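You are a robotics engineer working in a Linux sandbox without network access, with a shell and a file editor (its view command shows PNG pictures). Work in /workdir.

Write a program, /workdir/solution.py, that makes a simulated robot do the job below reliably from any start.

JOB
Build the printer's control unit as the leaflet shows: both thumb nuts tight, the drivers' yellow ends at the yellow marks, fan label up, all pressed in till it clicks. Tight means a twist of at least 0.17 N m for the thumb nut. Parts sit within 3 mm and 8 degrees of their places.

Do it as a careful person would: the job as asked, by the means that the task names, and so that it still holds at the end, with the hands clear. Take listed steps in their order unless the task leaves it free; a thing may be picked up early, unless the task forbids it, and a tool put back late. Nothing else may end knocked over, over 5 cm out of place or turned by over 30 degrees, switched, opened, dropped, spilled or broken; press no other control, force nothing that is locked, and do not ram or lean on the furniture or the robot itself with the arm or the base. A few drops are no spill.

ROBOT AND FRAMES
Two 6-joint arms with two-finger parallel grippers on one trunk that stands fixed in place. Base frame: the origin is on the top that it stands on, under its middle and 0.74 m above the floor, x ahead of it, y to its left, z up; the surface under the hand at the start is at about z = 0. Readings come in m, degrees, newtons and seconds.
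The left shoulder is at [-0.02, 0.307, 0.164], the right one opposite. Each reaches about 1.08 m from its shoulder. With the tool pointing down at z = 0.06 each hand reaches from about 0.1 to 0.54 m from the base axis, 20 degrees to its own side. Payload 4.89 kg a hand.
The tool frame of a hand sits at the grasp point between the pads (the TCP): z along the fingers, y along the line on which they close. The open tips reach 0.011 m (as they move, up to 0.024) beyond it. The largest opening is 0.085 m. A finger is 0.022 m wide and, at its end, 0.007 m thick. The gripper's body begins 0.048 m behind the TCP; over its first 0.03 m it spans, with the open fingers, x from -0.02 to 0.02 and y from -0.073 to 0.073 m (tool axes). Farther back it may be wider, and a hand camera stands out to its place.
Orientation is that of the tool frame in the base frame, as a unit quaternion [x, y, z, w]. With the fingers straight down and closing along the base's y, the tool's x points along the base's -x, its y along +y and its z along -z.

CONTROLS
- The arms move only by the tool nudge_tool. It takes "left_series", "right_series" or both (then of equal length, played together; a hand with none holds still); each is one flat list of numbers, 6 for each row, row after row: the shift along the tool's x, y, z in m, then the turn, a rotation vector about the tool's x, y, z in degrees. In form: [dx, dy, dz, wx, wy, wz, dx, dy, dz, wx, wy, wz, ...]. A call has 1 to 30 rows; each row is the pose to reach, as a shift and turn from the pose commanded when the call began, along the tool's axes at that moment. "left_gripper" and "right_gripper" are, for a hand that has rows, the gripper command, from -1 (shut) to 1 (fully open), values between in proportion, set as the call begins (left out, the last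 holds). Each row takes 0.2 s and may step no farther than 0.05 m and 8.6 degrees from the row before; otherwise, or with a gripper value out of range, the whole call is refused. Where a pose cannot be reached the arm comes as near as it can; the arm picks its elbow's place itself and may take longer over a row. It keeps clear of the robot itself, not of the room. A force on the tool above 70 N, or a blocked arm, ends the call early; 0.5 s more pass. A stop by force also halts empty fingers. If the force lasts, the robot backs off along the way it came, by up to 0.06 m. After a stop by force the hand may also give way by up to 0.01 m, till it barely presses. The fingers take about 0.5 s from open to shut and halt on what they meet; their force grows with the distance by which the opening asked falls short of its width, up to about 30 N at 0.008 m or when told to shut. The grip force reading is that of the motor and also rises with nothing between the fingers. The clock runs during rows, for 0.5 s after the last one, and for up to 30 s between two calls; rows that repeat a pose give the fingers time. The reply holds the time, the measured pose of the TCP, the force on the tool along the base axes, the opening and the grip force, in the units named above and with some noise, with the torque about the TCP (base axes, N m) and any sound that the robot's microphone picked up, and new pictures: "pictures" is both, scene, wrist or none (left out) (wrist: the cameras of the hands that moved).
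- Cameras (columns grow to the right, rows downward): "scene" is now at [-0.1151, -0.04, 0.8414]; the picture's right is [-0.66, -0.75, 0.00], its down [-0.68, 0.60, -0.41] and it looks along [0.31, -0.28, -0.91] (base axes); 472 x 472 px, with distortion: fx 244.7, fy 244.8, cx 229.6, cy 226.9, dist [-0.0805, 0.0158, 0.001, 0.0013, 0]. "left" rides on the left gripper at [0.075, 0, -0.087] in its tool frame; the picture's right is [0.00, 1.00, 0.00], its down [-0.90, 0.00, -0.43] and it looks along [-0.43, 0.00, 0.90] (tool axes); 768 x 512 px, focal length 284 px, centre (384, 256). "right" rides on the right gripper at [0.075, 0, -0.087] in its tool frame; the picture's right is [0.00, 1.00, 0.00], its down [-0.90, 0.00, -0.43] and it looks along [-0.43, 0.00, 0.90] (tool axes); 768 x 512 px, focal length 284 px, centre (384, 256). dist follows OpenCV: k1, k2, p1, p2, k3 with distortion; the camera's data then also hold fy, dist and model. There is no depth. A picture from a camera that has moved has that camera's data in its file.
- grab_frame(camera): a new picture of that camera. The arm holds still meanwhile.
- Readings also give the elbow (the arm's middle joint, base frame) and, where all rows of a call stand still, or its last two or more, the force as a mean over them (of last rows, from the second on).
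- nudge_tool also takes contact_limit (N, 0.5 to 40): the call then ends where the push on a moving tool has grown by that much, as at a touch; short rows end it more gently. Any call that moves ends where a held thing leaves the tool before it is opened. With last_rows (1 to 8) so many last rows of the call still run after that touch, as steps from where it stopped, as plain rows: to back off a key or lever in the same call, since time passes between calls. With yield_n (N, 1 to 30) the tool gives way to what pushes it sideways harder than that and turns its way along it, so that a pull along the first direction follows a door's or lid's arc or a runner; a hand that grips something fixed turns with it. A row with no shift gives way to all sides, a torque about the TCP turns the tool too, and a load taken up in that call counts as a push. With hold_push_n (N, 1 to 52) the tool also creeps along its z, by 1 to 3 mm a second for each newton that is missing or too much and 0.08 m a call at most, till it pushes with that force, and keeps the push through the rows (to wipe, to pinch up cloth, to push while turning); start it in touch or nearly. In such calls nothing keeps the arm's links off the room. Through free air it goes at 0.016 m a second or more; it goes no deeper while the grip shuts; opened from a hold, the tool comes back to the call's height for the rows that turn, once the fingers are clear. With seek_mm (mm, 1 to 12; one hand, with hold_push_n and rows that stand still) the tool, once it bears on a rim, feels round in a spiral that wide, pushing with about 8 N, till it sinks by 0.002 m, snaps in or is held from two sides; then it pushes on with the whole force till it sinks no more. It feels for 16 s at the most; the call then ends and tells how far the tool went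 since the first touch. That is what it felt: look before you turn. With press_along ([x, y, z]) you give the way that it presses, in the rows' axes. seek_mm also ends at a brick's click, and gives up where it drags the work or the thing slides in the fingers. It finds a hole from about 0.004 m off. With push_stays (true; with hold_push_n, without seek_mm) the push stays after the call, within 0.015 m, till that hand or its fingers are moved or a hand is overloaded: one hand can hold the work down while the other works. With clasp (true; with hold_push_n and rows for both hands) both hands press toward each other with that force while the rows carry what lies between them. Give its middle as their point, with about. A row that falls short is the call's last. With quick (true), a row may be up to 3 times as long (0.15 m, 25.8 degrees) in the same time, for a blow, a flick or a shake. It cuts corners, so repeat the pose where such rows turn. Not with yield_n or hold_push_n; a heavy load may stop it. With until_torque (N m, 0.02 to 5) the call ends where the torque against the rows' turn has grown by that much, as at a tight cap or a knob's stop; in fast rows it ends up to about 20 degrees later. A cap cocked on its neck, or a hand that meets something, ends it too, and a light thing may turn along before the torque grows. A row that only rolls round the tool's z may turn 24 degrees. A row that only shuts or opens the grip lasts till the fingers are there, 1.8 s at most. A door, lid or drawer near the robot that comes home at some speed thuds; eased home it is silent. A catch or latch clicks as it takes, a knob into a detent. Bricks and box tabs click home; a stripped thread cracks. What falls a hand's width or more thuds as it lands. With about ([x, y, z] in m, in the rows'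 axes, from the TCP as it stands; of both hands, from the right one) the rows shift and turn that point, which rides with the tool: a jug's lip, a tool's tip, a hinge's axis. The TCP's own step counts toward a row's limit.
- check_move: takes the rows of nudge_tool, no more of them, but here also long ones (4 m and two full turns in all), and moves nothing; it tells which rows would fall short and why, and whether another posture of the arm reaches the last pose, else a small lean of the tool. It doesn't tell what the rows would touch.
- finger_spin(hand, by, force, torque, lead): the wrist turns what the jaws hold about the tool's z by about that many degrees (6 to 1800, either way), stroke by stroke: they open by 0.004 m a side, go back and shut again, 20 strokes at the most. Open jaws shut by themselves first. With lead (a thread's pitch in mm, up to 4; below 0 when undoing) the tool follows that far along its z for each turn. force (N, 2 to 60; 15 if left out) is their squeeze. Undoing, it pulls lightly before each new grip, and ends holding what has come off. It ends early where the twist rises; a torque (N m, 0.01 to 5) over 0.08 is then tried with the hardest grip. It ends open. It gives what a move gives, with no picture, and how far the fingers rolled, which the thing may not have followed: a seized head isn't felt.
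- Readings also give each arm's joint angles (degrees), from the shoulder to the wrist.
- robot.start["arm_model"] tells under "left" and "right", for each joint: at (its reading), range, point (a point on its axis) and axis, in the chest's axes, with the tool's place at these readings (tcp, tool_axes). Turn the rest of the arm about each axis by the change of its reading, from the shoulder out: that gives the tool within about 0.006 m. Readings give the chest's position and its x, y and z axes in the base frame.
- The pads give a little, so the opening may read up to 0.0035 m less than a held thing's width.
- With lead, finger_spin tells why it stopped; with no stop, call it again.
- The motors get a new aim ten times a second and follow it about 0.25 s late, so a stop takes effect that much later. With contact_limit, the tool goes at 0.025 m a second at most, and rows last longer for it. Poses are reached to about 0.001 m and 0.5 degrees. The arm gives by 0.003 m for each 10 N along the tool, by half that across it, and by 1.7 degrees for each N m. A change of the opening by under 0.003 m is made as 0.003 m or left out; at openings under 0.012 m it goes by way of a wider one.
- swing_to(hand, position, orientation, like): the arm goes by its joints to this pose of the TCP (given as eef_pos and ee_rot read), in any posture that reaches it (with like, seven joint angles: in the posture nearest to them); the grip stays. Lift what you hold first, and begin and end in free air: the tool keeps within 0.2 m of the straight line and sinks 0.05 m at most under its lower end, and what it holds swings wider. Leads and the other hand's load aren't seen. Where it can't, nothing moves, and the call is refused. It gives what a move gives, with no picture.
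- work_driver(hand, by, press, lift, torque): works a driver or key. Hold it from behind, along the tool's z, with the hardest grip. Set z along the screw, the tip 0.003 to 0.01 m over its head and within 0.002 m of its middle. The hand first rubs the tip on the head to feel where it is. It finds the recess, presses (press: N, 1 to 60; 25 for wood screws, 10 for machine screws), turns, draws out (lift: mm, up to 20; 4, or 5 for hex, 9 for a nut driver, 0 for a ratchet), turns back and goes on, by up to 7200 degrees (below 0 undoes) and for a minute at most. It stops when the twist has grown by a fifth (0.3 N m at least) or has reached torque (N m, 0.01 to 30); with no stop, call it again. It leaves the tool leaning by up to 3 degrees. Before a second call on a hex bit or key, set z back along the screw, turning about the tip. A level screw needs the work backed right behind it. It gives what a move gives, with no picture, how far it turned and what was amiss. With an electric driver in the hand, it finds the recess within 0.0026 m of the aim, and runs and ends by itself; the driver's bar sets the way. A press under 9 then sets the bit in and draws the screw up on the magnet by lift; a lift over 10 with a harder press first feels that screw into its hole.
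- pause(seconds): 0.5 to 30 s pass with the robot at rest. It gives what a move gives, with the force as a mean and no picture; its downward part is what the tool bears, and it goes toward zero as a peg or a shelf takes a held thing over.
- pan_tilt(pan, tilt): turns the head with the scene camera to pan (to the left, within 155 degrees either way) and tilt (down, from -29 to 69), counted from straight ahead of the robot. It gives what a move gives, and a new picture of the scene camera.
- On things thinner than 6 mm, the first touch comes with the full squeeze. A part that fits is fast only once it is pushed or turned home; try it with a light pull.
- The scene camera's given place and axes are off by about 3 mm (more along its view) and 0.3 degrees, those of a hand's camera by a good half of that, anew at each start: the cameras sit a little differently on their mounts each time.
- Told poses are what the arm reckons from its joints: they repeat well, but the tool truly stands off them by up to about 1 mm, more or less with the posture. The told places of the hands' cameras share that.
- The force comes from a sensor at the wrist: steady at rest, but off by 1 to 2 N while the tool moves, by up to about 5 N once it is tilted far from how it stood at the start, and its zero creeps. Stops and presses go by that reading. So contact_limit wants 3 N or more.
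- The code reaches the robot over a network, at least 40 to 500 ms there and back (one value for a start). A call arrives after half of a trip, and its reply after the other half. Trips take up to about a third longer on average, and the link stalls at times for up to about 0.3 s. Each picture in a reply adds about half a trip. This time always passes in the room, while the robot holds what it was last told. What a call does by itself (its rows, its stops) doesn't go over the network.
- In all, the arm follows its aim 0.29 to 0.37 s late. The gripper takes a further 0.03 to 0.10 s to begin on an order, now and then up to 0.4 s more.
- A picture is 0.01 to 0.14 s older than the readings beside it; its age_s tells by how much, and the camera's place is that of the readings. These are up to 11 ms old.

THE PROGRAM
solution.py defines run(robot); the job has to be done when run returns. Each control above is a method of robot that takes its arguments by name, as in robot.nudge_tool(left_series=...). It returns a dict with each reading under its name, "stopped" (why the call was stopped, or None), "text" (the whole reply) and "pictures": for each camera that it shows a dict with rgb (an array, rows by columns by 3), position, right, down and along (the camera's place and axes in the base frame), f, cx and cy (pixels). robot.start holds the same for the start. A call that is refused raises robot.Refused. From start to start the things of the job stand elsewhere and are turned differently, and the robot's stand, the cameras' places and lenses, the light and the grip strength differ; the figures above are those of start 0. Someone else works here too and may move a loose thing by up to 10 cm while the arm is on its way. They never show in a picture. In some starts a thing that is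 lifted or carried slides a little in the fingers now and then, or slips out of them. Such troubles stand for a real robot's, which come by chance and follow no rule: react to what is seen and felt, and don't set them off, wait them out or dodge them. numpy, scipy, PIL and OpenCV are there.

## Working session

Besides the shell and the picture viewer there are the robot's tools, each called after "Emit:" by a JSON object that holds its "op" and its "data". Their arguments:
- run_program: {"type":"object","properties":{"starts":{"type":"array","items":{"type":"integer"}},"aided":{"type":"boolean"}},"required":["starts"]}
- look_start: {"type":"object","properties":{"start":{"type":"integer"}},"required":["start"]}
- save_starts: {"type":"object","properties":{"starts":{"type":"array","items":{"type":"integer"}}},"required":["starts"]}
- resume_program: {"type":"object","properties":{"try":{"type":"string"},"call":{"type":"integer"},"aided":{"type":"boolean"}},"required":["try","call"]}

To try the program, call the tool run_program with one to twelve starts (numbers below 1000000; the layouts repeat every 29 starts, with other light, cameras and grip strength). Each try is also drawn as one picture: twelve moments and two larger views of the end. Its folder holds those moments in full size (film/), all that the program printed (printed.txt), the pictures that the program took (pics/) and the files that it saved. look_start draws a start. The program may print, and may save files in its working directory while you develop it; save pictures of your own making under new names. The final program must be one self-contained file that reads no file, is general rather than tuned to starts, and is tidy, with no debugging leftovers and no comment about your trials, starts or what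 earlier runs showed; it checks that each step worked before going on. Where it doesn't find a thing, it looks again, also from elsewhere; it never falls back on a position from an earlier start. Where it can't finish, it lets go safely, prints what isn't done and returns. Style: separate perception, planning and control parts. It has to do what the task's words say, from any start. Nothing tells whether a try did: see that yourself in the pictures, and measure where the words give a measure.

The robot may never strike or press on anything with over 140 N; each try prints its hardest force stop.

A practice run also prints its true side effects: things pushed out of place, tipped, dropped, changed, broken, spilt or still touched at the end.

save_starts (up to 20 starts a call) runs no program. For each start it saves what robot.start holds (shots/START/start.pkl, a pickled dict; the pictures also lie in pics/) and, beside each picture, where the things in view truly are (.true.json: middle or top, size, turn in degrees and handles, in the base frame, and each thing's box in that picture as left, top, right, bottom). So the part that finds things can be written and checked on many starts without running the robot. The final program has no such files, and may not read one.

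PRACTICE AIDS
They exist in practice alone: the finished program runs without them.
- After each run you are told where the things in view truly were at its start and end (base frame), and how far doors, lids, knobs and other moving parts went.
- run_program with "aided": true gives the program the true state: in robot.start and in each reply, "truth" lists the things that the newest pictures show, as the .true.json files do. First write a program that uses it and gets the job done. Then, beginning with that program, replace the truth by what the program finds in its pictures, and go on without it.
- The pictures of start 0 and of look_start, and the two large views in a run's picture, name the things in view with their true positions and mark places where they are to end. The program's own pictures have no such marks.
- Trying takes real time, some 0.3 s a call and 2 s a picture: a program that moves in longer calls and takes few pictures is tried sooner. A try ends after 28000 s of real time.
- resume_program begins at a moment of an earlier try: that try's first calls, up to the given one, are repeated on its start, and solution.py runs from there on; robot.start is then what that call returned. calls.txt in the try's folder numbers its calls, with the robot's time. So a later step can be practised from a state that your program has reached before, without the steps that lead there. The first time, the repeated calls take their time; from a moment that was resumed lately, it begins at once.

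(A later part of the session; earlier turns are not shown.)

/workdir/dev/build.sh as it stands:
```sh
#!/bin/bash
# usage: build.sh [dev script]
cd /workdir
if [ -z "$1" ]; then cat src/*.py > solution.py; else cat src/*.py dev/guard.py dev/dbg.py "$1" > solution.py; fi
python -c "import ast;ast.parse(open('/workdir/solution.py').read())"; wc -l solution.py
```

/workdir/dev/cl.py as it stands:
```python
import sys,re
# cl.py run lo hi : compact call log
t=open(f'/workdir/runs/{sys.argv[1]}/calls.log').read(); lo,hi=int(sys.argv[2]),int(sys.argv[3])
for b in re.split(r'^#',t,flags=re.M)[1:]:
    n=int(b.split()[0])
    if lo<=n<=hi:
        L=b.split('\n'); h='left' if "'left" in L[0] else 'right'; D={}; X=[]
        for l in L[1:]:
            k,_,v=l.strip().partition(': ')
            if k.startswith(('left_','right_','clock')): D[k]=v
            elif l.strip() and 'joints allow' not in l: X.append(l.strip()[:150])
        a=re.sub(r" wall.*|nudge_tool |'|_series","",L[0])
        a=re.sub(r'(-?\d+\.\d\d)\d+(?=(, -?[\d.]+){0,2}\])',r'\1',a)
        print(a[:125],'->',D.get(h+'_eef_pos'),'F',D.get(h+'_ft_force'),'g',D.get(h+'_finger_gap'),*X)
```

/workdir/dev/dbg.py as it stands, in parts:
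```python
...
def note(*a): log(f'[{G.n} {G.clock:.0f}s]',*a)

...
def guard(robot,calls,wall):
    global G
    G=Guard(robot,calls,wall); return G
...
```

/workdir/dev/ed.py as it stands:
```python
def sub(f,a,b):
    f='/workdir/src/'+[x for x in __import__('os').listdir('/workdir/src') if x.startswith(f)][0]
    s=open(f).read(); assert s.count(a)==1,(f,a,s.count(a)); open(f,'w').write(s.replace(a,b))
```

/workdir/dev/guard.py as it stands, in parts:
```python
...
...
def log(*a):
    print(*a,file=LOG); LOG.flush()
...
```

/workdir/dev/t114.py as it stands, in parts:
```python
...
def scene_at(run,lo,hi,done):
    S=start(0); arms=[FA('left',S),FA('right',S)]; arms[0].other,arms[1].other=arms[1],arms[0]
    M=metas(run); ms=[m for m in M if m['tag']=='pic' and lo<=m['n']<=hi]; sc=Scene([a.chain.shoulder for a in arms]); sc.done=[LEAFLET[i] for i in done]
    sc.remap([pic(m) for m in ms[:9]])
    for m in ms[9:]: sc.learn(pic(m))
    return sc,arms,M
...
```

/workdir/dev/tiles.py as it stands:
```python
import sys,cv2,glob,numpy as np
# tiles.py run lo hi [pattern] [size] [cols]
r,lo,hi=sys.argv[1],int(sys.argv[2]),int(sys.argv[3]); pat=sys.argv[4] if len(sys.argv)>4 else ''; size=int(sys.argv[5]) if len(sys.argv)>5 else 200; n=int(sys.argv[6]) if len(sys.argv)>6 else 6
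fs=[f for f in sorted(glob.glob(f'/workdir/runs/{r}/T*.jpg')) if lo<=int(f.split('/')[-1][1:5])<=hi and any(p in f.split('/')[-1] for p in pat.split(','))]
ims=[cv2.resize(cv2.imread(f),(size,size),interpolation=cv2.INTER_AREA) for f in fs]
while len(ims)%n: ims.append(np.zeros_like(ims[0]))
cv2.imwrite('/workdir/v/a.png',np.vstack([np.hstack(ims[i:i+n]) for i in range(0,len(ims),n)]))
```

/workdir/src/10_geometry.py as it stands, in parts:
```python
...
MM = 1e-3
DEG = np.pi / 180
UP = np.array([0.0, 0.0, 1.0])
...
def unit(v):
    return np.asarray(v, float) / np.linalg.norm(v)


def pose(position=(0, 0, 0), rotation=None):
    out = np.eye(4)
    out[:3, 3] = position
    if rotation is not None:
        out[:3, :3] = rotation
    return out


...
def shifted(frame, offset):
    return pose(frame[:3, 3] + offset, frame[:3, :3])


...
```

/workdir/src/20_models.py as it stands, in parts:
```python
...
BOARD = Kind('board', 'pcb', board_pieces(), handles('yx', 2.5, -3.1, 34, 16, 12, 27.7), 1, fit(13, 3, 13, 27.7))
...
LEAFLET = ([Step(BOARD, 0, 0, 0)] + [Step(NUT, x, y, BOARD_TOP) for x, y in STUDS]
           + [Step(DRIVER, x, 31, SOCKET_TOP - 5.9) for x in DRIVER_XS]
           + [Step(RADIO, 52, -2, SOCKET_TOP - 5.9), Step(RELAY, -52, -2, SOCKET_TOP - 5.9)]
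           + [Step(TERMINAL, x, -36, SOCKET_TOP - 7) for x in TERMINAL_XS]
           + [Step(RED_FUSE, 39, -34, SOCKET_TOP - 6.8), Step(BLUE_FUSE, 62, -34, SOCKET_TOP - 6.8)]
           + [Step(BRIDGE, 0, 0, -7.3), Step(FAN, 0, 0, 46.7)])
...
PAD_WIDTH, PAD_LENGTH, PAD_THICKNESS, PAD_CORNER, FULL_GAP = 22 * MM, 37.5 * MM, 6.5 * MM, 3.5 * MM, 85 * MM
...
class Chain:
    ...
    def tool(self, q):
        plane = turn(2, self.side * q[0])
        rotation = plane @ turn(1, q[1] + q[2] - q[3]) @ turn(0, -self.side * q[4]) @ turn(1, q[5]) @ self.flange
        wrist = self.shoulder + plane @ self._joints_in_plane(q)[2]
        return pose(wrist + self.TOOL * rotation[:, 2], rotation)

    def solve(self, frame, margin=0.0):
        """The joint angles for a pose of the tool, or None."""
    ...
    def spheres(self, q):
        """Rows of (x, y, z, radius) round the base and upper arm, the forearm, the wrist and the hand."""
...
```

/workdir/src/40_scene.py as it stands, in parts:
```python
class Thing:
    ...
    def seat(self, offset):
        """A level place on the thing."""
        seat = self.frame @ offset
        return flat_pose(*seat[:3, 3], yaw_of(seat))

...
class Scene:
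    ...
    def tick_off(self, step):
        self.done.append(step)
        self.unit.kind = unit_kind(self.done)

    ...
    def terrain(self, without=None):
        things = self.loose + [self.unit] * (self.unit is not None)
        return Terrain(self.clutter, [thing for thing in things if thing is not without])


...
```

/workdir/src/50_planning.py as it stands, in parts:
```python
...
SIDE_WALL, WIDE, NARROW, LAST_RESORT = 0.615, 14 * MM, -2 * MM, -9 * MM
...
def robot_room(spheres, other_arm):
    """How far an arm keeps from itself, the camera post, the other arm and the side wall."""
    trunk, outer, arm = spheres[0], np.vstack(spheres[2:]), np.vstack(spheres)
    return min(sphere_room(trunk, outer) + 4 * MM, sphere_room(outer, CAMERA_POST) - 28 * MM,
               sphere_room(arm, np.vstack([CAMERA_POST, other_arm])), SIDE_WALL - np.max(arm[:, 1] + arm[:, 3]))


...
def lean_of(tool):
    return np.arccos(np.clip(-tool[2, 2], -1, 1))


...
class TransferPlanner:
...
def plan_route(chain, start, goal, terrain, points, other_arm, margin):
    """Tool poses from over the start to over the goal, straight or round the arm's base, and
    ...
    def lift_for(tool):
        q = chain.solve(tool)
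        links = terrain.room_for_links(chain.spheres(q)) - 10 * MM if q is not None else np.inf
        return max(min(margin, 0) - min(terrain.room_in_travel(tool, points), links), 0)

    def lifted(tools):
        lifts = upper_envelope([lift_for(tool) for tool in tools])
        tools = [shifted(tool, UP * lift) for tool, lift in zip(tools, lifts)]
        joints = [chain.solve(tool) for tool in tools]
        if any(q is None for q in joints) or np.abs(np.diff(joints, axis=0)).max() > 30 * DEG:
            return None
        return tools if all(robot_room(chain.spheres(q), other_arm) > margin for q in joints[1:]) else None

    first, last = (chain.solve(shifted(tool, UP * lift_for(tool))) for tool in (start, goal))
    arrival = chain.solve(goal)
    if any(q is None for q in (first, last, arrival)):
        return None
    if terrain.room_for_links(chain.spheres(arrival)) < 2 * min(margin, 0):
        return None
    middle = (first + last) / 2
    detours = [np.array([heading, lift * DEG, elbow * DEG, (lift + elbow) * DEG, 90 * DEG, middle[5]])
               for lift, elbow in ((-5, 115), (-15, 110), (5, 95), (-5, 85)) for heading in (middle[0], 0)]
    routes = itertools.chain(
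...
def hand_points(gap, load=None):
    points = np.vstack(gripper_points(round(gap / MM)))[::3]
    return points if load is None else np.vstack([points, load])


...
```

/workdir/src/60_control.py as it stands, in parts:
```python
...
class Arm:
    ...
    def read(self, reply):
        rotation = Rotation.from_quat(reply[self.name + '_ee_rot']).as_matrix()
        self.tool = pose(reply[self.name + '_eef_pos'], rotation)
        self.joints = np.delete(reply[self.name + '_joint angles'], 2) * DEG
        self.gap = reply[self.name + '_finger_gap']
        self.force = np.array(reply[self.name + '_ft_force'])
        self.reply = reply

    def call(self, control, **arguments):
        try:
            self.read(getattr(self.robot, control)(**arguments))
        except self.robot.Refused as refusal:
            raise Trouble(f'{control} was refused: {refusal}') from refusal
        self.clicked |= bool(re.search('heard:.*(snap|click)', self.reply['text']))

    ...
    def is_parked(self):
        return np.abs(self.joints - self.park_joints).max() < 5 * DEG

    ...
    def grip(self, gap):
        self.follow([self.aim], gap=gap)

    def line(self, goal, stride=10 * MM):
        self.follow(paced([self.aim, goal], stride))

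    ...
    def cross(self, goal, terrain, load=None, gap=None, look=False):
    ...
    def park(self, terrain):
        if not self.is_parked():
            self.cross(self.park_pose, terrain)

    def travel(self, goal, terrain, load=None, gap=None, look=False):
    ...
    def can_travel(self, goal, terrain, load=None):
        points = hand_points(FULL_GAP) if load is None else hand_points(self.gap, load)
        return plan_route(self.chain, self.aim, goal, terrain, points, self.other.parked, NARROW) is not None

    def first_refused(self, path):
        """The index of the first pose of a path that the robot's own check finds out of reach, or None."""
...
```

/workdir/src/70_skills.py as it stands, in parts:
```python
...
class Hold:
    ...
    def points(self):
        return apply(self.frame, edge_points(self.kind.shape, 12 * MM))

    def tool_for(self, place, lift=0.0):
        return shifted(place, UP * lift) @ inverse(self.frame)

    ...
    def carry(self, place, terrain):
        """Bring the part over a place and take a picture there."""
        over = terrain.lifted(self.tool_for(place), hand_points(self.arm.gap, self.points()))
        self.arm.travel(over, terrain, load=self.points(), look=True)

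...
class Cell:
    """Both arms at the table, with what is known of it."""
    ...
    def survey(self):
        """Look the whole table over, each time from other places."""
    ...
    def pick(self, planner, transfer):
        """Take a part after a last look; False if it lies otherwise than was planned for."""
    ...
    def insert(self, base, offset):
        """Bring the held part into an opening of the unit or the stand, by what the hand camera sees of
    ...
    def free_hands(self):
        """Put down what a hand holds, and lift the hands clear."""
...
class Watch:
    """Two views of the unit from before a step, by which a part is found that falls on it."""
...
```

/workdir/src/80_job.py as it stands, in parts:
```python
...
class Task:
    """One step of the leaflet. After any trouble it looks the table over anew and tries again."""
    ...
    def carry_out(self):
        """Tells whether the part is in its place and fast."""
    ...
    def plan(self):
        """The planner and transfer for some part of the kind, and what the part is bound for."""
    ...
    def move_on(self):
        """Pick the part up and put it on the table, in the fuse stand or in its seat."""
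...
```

```bash
cd /workdir; cut -c1-250 runs/026_start183/log.txt | head -30; echo; cut -c1-250 runs/026_start196/log.txt | head -120
```

```text
[0 0s] ===== board wall 1 cpu 1 mem 49
[12 55s] refit chassis True 0.74 [ 0.8  0.4 -0.6] [0.  0.  0.2] z 0.0 0.4s
[12 55s] survey [ 0.3291 -0.4318  0.    ] -91 ['board', 'fuse stand'] 69s
[14 60s] plan board right final  lean 0 0 w 16.0 area 323 [ 0.3298 -0.3818] 3.2s
[17 70s] see board L0.66 A0.67 B1.00 OK [ 0.186  -0.1618  0.0137] [0. 0. 1.] [ 0.3  0.9 -1.6] [0.  0.  0.2] [('control board', [1.0, -0.2, 0.3], 0)]
[21 81s] picked 0.016
[24 89s] TROUBLE dropped on purpose ['carry_out', 'move_on', 'seat_part']
[32 104s] stray board (array([ 0.2964, -0.4052,  0.0298]), array([ 0.12, -0.07,  0.99]), [('control board', [0.6, -0.8, 1.2], 6)]) 47s
[32 104s] plan board left final  lean 8 0 w 16.0 area 323 [ 0.3298 -0.3818] 0.3s
[39 153s] picked 0.016
[40 155s] inhand board  0.77 [-0.8 -0.1  0.9] [ 0. -0.  0.]
[40 155s] refit chassis True 0.74 [0. 0. 0.] [0. 0. 0.] z 0.0 0.0s
[41 163s] inhand board  0.75 [-0.7 -0.1  0.7] [-0.  0. -0.]
[41 163s] refit chassis True 0.84 [0.5 0.1 0. ] [ 0.   0.  -0.4] z 0.0 0.4s
[43 175s] feed board True short 0.0 calls 1 [-0.2 -0.1  1.9] [-0.1 -0.3 -0.1] tool [ 0.2 -0.1 -0. ]
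[45 177s] press [8] calls 1 click False moved [ 0.   0.2 -0.4] gap 0.016
[45 177s] let_go board foot z 13.8 F [0.2 0.5 0.3]
[47 181s] result True
[47 181s] ===== thumb nut wall 264 cpu 72 mem 126
[49 187s] TROUBLE no way for the left arm ['things_like', 'examine', 'looks_at', 'travel', 'park', 'cross']
[49 187s] TROUBLE no way for the left arm ['stray', 'travel', 'cross']
[49 187s] TROUBLE no way for the left arm ['stray', 'travel', 'cross']
[49 187s] TROUBLE no way for the left arm ['stray', 'travel', 'cross']
[49 187s] result False
[49 187s] ===== driver wall 272 cpu 74 mem 126
[49 187s] TROUBLE no way for the left arm ['__init__', 'looks_at', 'travel', 'park', 'cross']
[49 187s] TROUBLE no way for the left arm ['survey', 'travel', 'park', 'cross']
[49 187s] TROUBLE no way for the left arm ['survey', 'travel', 'park', 'cross']
[49 187s] TROUBLE no way for the left arm ['survey', 'travel', 'park', 'cross']
[49 187s] result False

[0 0s] ===== board wall 1 cpu 1 mem 48
[12 50s] refit chassis True 0.75 [ 0.9  0.1 -0.8] [0.  0.  0.1] z 0.0 0.4s
[12 50s] survey [ 0.2417 -0.3623  0.    ] -90 ['board', 'fan bridge', 'fuse stand'] 62s
[14 55s] plan board left final  lean 20 20 w 16.0 area 282 [ 0.2417 -0.3123] 2.9s
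[17 68s] see board L0.70 A0.63 B1.00 OK [ 0.0625 -0.1309  0.0131] [0. 0. 1.] [ 1.   0.8 -0.5] [ 0.  0. -0.] [('control board', [-0.5, -0.1, 0.9], 0)]
[21 80s] picked 0.016
[23 85s] TROUBLE dropped on purpose ['carry_out', 'move_on', 'seat_part']
[33 114s] stray board (array([ 0.2158, -0.3572,  0.0345]), array([ 0.09, -0.01,  1.  ]), [('control board', [1.2, 3.2, 5.5], 10)]) 56s
[33 114s] plan board left final  lean 5 0 w 16.0 area 323 [ 0.2417 -0.3123] 0.1s
[39 151s] picked 0.016
[40 152s] inhand board  0.8 [ 1.6 -0.6 -3.3] [ 0.  -6.6  0. ]
[40 152s] refit chassis True 0.0 [0. 0. 0.] [0. 0. 0.] z 0.0 0.0s
[41 163s] inhand board  0.76 [ 0.4 -0.1 -0.3] [ 0. -0.  0.]
[41 163s] refit chassis True 0.82 [ 0.1 -0.6  0. ] [ 0.   0.  -0.1] z 0.0 0.5s
[46 177s] feel board True rim 12.9 probes 3 moved [ 0.8 -0.  -1.9] F [-0.6 -0.6 -1. ]
[49 182s] walled True 1.0
[49 182s] feed board True short 0.0 calls 7 [-0.3  0.2  1.2] [-0.  -0.2 -0. ] tool [ 0.5  0.2 -0. ]
[51 185s] press [8] calls 1 click False moved [ 0.1  0.1 -0.6] gap 0.016
[51 185s] let_go board foot z 13.2 F [-0.4  1.2  0.5]
[53 188s] result True
[53 188s] ===== thumb nut wall 267 cpu 66 mem 125
[56 198s] examine thumb  L0.75 A0.64 B1.00 OK [ 0.4122 -0.2154  0.009 ] [0. 0. 1.] [-0.9 -0.2  0. ] [0.  0.  0.5] [('thumb nut', [0.8, -0.6, -0.0], 0)]
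[56 198s] plan thumb nut left final  lean 0 0 w 23.6 area 167 [ 0.1983 -0.2343] 0.5s
[58 204s] see thumb  L0.94 A0.20 B0.99 OK [ 0.4116 -0.2155  0.009 ] [0. 0. 1.] [-0.6  0.1  0. ] [ 0.   0.  -1.9] [('thumb nut', [1.4, -0.5, -0.0], 0)]
[62 211s] picked 0.0237
[64 216s] TROUBLE dropped on purpose ['carry_out', 'move_on', 'seat_part']
[72 232s] stray thumb nut (array([ 0.1793, -0.2959,  0.0209]), array([-0.23, -0.14,  0.96]), [('thumb nut', [-2.3, 0.9, 2.1], 180)]) 19s
[72 232s] plan thumb nut left table ROUGH lean 0 0 w 24.3 area 262 [ 0.089  -0.1906] 0.2s
[73 232s] refused row 11 of 28
[73 232s] BARRED left 0.014 [ 0.1785 -0.2959  0.0422] lean 0
[73 232s] plan thumb nut left table ROUGH lean 0 0 w 24.3 area 262 [ 0.089  -0.1906] 0.4s
[74 232s] refused row 11 of 28
[74 232s] BARRED left 0.014 [ 0.1785 -0.2959  0.0422] lean 0
[74 232s] plan thumb nut left table ROUGH lean 18 18 w 24.3 area 240 [ 0.089  -0.1906] 0.2s
[80 249s] picked 0.0237
[81 251s] inhand thumb nut NONE 0.09 [0. 0. 0.] [0. 0. 0.]
[83 257s] let_go thumb nut foot z -3.5 F [-0.5  0.2  2.8]
[85 260s] plan thumb nut left final  lean 0 0 w 23.6 area 167 [ 0.1983 -0.2343] 0.3s
[88 265s] see thumb  L0.61 A0.35 B1.00 OK [ 0.0842 -0.1891  0.0091] [ 0.  0. -1.] [ 1.9  0.6 18. ] [ -88.2 -156.9   -0. ] [('thumb nut', [-0.2, -0.9, -0.1], 180)]
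[88 265s] REPLAN 0.0853
[88 265s] plan thumb nut right table  lean 34 56 w 23.6 area 86 [ 0.1013 -0.186 ] 9.0s
[91 285s] see thumb  L0.41 A0.20 B0.99 NO [ 0.0824 -0.1892  0.0091] [ 0. -0. -1.] [0.4 1.8 0. ] [  0.   -0.  -14.8] [('thumb nut', [1.6, -0.8, -0.1], 180)]
[92 287s] examine thumb  L0.54 A0.44 B1.00 OK [ 0.0823 -0.189   0.009 ] [0. 0. 1.] [ 0.2  1.8 18. ] [-83.1 159.7  -0. ] [('thumb nut', [1.7, -1.0, -0.0], 180)]
[92 287s] REPLAN 0.0853
[92 287s] plan thumb nut left final  lean 0 0 w 23.6 area 167 [ 0.1983 -0.2343] 0.3s
[95 299s] see thumb  L0.84 A0.23 B1.00 OK [ 0.0842 -0.1905  0.0091] [ 0.  0. -1.] [ 1.  -2.1 18. ] [180.   -3.9  -0. ] [('thumb nut', [-0.2, 0.5, -0.1], 180)]
[95 299s] REPLAN 0.0853
[95 299s] plan thumb nut left table ROUGH lean 0 60 w 23.4 area 313 [ 0.1445 -0.1355] 21.3s
[97 322s] see thumb  L0.84 A0.21 B1.00 OK [ 0.0843 -0.1901  0.009 ] [ 0.  0. -1.] [ 0.3 -0.3  0. ] [ 0. -0.  2.] [('thumb nut', [-0.3, 0.1, -0.0], 180)]
[101 329s] picked 0.0232
[102 332s] inhand thumb nut  0.45 [-0.6  1.   0.4] [ 0. -0. -0.]
[104 338s] let_go thumb nut foot z -0.9 F [-1.1  0.1  1.8]
[106 340s] plan thumb nut left table  lean 48 42 w 23.6 area 193 [ 0.162 -0.126] 0.4s
[109 345s] see thumb  L0.41 A0.10 B0.94 NO [ 0.1385 -0.1197  0.009 ] [ 0.  0. -1.] [-1.5 -6.2 18.4] [-89.7   9.1   9.1] [('thumb nut', [-0.5, 4.7, -0.0], 180)]
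[110 347s] examine thumb  L0.32 A0.45 B1.00 NO [ 0.1364 -0.1138  0.009 ] [0. 0. 1.] [-1.8 11.8 24.6] [90.   3.4 -3.4] [('thumb nut', [1.6, -1.2, -0.0], 180)]
[111 350s] examine thumb  L0.77 A0.52 B1.00 OK [ 0.1381 -0.1153  0.009 ] [ 0.  0. -1.] [-0.6 -6.2 22.8] [-89.9  -5.2  -5.2] [('thumb nut', [-0.1, 0.3, -0.0], 180)]
[111 350s] REPLAN 0.0853
[111 350s] plan thumb nut left table  lean 48 42 w 23.6 area 87 [ 0.158  -0.1147] 0.6s
[113 353s] see thumb  L0.75 A0.46 B1.00 OK [ 0.1378 -0.1154  0.009 ] [-0.  0. -1.] [-0.3  0.   0. ] [ 0.  -0.   6.3] [('thumb nut', [0.2, 0.4, -0.0], 180)]
[117 361s] picked 0.0224
[118 364s] inhand thumb nut  0.67 [ 0.7 -0.6  0.4] [ 0. -0. -0.]
[120 370s] let_go thumb nut foot z -0.4 F [-1.2 -0.5  1.1]
[122 372s] plan thumb nut left table  lean 41 49 w 23.6 area 187 [ 0.17  -0.126] 0.6s
[125 378s] see thumb  L0.73 A0.50 B0.98 OK [ 0.1599 -0.1244  0.0118] [0. 1. 0.] [1.8 0.  0.8] [0.  0.2 0. ] [('thumb nut', [0.1, 0.4, -0.8], 90)]
[129 385s] picked 0.0224
[130 388s] inhand thumb nut  0.84 [ 0.4 -0.7  0.3] [-0. -0. -0.]
[132 394s] let_go thumb nut foot z 0.2 F [-1.4 -0.7  2.5]
[134 396s] plan thumb nut left final  lean 0 0 w 23.6 area 167 [ 0.1983 -0.2343] 0.2s
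[137 401s] see thumb  L0.82 A0.35 B0.98 OK [ 0.1706 -0.127   0.009 ] [0. 0. 1.] [ 0.6 -1.   0. ] [ 0.   0.  -6.9] [('thumb nut', [0.4, 0.0, -0.0], 0)]
[141 408s] picked 0.0232
[142 411s] inhand thumb nut  0.44 [ 0.7 -1.1  0. ] [-0. -0. -0.]
[142 411s] refit chassis True 0.65 [ 0.4  0.3 -0. ] [ 0.  0. -0.] z 0.0 0.7s
[143 414s] inhand thumb nut  0.62 [ 0.6 -0.6  0. ] [0. 0. 0.]
[143 414s] refit chassis True 0.64 [ 0.3 -0.3 -0. ] [ 0.   0.  -0.1] z 0.0 1.0s
[153 434s] feel thumb nut True rim 12.5 probes 8 moved [ 1.  -1.4 -2.1] F [ 0.5 -0.5 -0.5]
[154 436s] feed thumb nut True short 0.0 calls 10 [-1.4  0.5  5.6] [-0.2 -0.2 -0. ] tool [ 0.5 -1.4 -0. ]
[157 593s] spin True calls 3 moved [-0.5 -0.2 -4.8] the twist at the wrist rose to the torque asked for
[174 641s] refit chassis True 0.67 [0.5 0.5 0.5] [ 0.  0. -0.] z 0.0 0.3s
[174 641s] survey [ 0.2425 -0.3626  0.    ] -90 ['fan bridge', 'fuse stand'] 50s
[178 649s] bear thumb nut right 0.7 gap 0.0
[179 650s] result True
[179 650s] ===== driver wall 929 cpu 132 mem 154
[182 660s] examine driver L0.53 A0.32 B0.99 OK [ 0.2855 -0.6053  0.0073] [ 0.99  0.   -0.12] [-0.  -5.8 -0.2] [-16.4  -0.    2. ] [('stepper driver', [1.5, 0.3, -0.3], 97)]
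[182 660s] plan driver right table  lean 0 0 w 20.7 area 52 [ 0.2915 -0.6037] 1.0s
[184 666s] see driver L0.89 A0.41 B1.00 OK [ 0.2869 -0.6056  0.0073] [ 0.99  0.   -0.12] [-0.   3.  -0.1] [ 7.5 -0.  -0.9] [('stepper driver', [0.1, 0.6, -0.3], 97)]
[188 674s] picked 0.0209
[189 676s] inhand driver  0.62 [-0.8  0.3 -0.2] [-0. -0. -0.]
[191 682s] let_go driver foot z 0.0 F [-1.1 -1.1  1.1]
[193 685s] plan driver right table  lean 41 56 w 20.7 area 26 [ 0.3018 -0.5977] 0.2s
[196 688s] see driver L0.67 A0.04 B0.99 OK [ 0.3037 -0.5971  0.0073] [ 0.99  0.   -0.12] [0.3 1.5 2.3] [ 5.3  0.  -0.6] [('stepper driver', [-1.7, 0.1, -0.3], 97)]
[200 697s] picked 0.0209
[201 700s] inhand driver  0.71 [-1.6  0.6 -0.3] [ 0.  0. -0.]
[203 706s] let_go driver foot z 0.9 F [-5.4 -1.9  4.1]
[205 707s] END wall 1000 cpu 140 mem 161
```

```bash
cd /workdir; python dev/cl.py 026_start183 44 49 | cut -c1-400; cat > dev/t127.py <<'EOF'
exec(open('/workdir/dev/t114.py').read())
sc,arms,M=scene_at('026_start183',0,12,[]); sc.loose=[t for t in sc.loose if t.kind is not BOARD]; sc.tick_off(LEAFLET[0]); T=sc.terrain()
for m in M:
    if m['tag']=='pic' and m['n']>=47:
        a=arms[m['hand']=='right']; q=a.chain.solve(m['tool']); print(m['n'],m['hand'],m['tool'][:3,3],q/DEG,'lean',lean_of(m['tool'])/DEG,robot_room(a.chain.spheres(q),a.other.parked))
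        for mg in (WIDE,NARROW,LAST_RESORT): print(mg,bool(plan_route(a.chain,m['tool'],a.park_pose,T,hand_points(FULL_GAP),a.other.parked,mg)),bool(plan_route(a.chain,a.park_pose,m['tool'],T,hand_points(FULL_GAP),a.other.parked,mg)))
EOF
python dev/t127.py; sed -n 335,401p src/20_models.py
```

```text
44 {left: 3 rows [0.0, 0.0, 0.0031, 0.0, 0.0, 0.0]} -> [0.3268, -0.385, 0.0531] F [-1.2, 4.5, 5.6] g 0.016
45 {left: 1 rows [0.0002, -0.0, -0.0026, -0.00, -0.32, -0.16]} -> [0.3268, -0.385, 0.0532] F [0.2, 0.5, 0.3] g 0.016
46 {left: 1 rows [0.0, 0.0, 0.0, 0.0, 0.0, 0.0], left_gripper: -0.5058823529411764} -> [0.3268, -0.385, 0.0532] F [0.2, 0.0, 0.0] g 0.0211
47 {left: 8 rows [-0.0, 0.0, -0.075, 0.0, 0.0, 0.0]} -> [0.3268, -0.385, 0.1279] F [0.4, -0.4, -0.4] g 0.0211
48 {left: 13 rows [-0.0386, 0.017, -0.0421, 25.75, 15.09, -119.18], quick: True, left_gripper: 1.0, pictures: wrist} -> [0.3431, -0.4237, 0.1705] F [2.5, -1.3, -1.4] g 0.0853
49 {left: 6 rows [0.0497, 0.0243, 0.0307, -6.42, -24.35, 29.65], quick: True, left_gripper: 1.0, pictures: wrist} -> [0.2808, -0.432, 0.1636] F [0.5, 0.1, -0.1] g 0.0853
48 left [ 0.343 -0.424  0.171] [56.115 61.899 23.792 83.752 65.258 85.953] lean 24.813050802237395 0.0941287664551716
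0.014 True True
-0.002 True True
-0.009000000000000001 True True
    return np.vstack(fingers), np.vstack([apply(SIDEWAYS, edge_points(Shape(links[2:]), 8 * MM)), housing_points()])


class Chain:
    """The kinematics of one arm, with its elbow up and its wrist not flipped."""
    UPPER, FORE, DROP, OFFSET, TOOL = 0.425, 0.392, 0.1, 0.134, 0.242

    def __init__(self, name, start):
        model = start['arm_model'][name]
        self.side = 1 if name == 'right' else -1
        self.shoulder = np.add(start['chest position'], model['point'][0])
        self.limits = np.delete(model['range'], 2, 0) * DEG
        self.flange = np.array([[-1, 0, 0], [0, 0, self.side], [0, self.side, 0]])

    def _joints_in_plane(self, q):
        """The elbow, the forearm's end and the wrist centre as (outward, sideways, up)."""
        pitch = q[1] + q[2] - q[3]
        elbow = self.UPPER * np.array([np.sin(q[1]), 0, np.cos(q[1])])
        end = elbow + self.FORE * np.array([np.sin(q[1] + q[2]), 0, np.cos(q[1] + q[2])])
        return elbow, end, end + (self.DROP * np.cos(pitch), self.side * self.OFFSET, -self.DROP * np.sin(pitch))

    def tool(self, q):
        plane = turn(2, self.side * q[0])
        rotation = plane @ turn(1, q[1] + q[2] - q[3]) @ turn(0, -self.side * q[4]) @ turn(1, q[5]) @ self.flange
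        wrist = self.shoulder + plane @ self._joints_in_plane(q)[2]
        return pose(wrist + self.TOOL * rotation[:, 2], rotation)

    def solve(self, frame, margin=0.0):
        """The joint angles for a pose of the tool, or None."""
        wrist = frame[:3, 3] - self.TOOL * frame[:3, 2] - self.shoulder
        outward_squared = wrist[0] ** 2 + wrist[1] ** 2 - self.OFFSET ** 2
        if outward_squared < 0.07 ** 2:
            return None
        outward = np.sqrt(outward_squared)
        heading = wrap(np.arctan2(wrist[1], wrist[0]) - np.arctan2(self.side * self.OFFSET, outward))
        local = turn(2, -heading) @ frame[:3, :3]
        bend, pitch = np.arccos(np.clip(self.side * local[1, 2], -1, 1)), np.arctan2(-local[0, 2], -local[2, 2])
        x, z = outward - self.DROP * np.cos(pitch), wrist[2] + self.DROP * np.sin(pitch)
        cosine = (x * x + z * z - self.UPPER ** 2 - self.FORE ** 2) / (2 * self.UPPER * self.FORE)
        if not -0.93 < cosine < 0.95 or not 15 * DEG < bend < 165 * DEG:
            return None
        elbow = np.arccos(cosine)
        lift = np.arctan2(x, z) - np.arctan2(self.FORE * np.sin(elbow), self.UPPER + self.FORE * cosine)
        roll = (turn(1, pitch) @ turn(0, -self.side * bend)).T @ local @ self.flange.T
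        q = np.array([self.side * heading, lift, elbow, (lift + elbow - pitch + np.pi / 2) % (2 * np.pi) - np.pi / 2,
                      bend, np.arctan2(roll[0, 2], roll[0, 0])])
        return q if np.all(q > self.limits[:, 0] + margin) and np.all(q < self.limits[:, 1] - margin) else None

    def spheres(self, q):
        """Rows of (x, y, z, radius) round the base and upper arm, the forearm, the wrist and the hand."""
        def row(a, b, count, radius):
            share = np.arange(count)[:, None] / (count - 1)
            return np.column_stack([a + share * np.subtract(b, a), np.full(count, radius)])

        def moved(frame, *rows):
            rows = np.vstack(rows)
            return np.column_stack([apply(frame, rows[:, :3]), rows[:, 3]])

        elbow, end, wrist = self._joints_in_plane(q)
        plane, aside = pose(self.shoulder, turn(2, self.side * q[0])), np.array([0, self.side * self.OFFSET, 0])
        return (moved(plane, row((0, 0, -0.16), (0, 0, 0), 5, 0.064), row(0.4 * aside, 1.15 * aside, 3, 0.068),
                      row(aside, elbow + aside, 10, 0.068)),
                moved(plane, row(elbow, end, 10, 0.06)),
                moved(plane, row(end, end + aside, 4, 0.058), row(end + aside, wrist, 3, 0.05)),
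                moved(self.tool(q), row((0, 0, -0.27), (0, 0, -0.11), 5, 0.045),
                      [(0.08, 0, -0.1, 0.048), (-0.045, 0, -0.1, 0.036)],
                      row((0, -0.062, -0.085), (0, -0.046, 0), 3, 0.034),Traceback (most recent call last):
  File "/workdir/dev/t127.py", line 5, in <module>
    a=arms[m['hand']=='right']; q=a.chain.solve(m['tool']); print(m['n'],m['hand'],m['tool'][:3,3],q/DEG,'lean',lean_of(m['tool'])/DEG,robot_room(a.chain.spheres(q),a.other.parked))
                                                                                                   ~^~~~
TypeError: unsupported operand type(s) for /: 'NoneType' and 'float'
```

```bash
cd /workdir; cat > /tmp/e2.py <<'EOF'
exec(open('/workdir/dev/ed.py').read())
sub('20','''        if not -0.93 < cosine < 0.95 or not 15 * DEG < bend < 165 * DEG:
            return None
        elbow = np.arccos(cosine)
''','''        elbow = np.arccos(np.clip(cosine, -1, 1))
        if abs(elbow - 88 * DEG) > 72 * DEG - margin / 2 or abs(bend - 90 * DEG) > 77 * DEG - margin / 2:
            return None
''')
sub('50','''    first, last = (chain.solve(shifted(tool, UP * lift_for(tool))) for tool in (start, goal))
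''','''    starts = (shifted(start, step * MM * unit(chain.shoulder - start[:3, 3])) for step in (0, 15, -15))
    start = next((tool for tool in starts if chain.solve(tool) is not None), start)
    first, last = (chain.solve(shifted(tool, UP * lift_for(tool))) for tool in (start, goal))
''')
sub('60','''        if not self.is_parked():
            self.cross(self.park_pose, terrain)
''','''        """Go to the arm's resting place; where no route is found, by the joints and from high up."""
        if self.is_parked():
            return
        try:
            self.cross(self.park_pose, terrain)
        except Trouble:
            while self.tool[2, 3] < 0.25 and self.first_refused([shifted(self.aim, UP * 40 * MM)]) is None:
                self.line(shifted(self.aim, UP * 40 * MM), 20 * MM)
            self.call('swing_to', hand=self.name, position=self.park_pose[:3, 3].tolist(),
                      orientation=Rotation.from_matrix(self.park_pose[:3, :3]).as_quat().tolist(),
                      like=np.insert(self.park_joints / DEG, 2, 0).tolist())
            self.aim = self.tool
''')
EOF
python /tmp/e2.py; python dev/t127.py; cat > dev/x16.py <<'EOF'
ALL=list(LEAFLET)
def drop_test(robot):
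    cell=Cell(robot); rng=np.random.default_rng(int(robot.start['pictures']['left']['rgb'].sum()))
    Task(cell,ALL[0]).carry_out(); sc=cell.scene
    for i in [*rng.permutation([1,3,8,9,10,13,3,8]),16,15][:]:
        step=ALL[i if rng.random()<0.9 else 16]; task=Task(cell,step); note('=====',step.kind.name)
        try:
            watch=Watch(cell)
            for _ in range(3):
                planner,transfer,base=task.plan()
                if cell.pick(planner,transfer): break
            else: continue
            h=cell.hold
            for _ in range(30):
                p=sc.unit.seat(step.seat)[:3,3]; p=p+(sc.unit.centre-p)*(0.3,0.3,0)+rng.uniform(-0.035,0.035,3)*(1,1,0)
                place=pose((p[0],p[1],0.03),transfer.target[:3,:3])
                if h.arm.can_travel(h.tool_for(place,0.05),sc.terrain(),h.points()): break
            h.carry(place,sc.terrain()); h.arm.grip(FULL_GAP); cell.hold=None
            for attempt in range(3):
                try:
                    cell.free_hands()
                    sc.loose=[t for t in sc.loose if not t.stray]
                    stray=watch.stray(step.kind)
                    if not stray: break
                    sc.loose.append(stray)
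                    if step.kind.is_large: break
                    task.move_on()
                    if stray not in sc.loose: note('RECOVERED',step.kind.name,attempt); break
                except Trouble: pass
        except Trouble:
            try: cell.free_hands(); cell.survey()
            except Trouble: pass
def run(robot):
    cv2.setNumThreads(1)
    try: drop_test(guard(robot,2000,1000))
    except SystemError: print('guard')
    except Exception: log(traceback.format_exc()); print(traceback.format_exc()[-300:])
    note('END',f'wall {time.time()-G.t0:.0f} cpu {time.process_time():.0f} mem {mem()}')
EOF
dev/build.sh dev/x16.py; python dev/tiles.py 026_start196 0 100 stray 200 4
```

```text
48 left [ 0.343 -0.424  0.171] [56.115 61.899 23.792 83.752 65.258 85.953] lean 24.813050802237395 0.0941287664551716
0.014 True True
-0.002 True True
-0.009000000000000001 True True
49 left [ 0.281 -0.432  0.164] [66.716 64.677 16.439 80.754 90.03  67.06 ] lean 0.36236748861514684 0.023125322424189312
0.014 True True
-0.002 True True
-0.009000000000000001 True True
2602 solution.py
```

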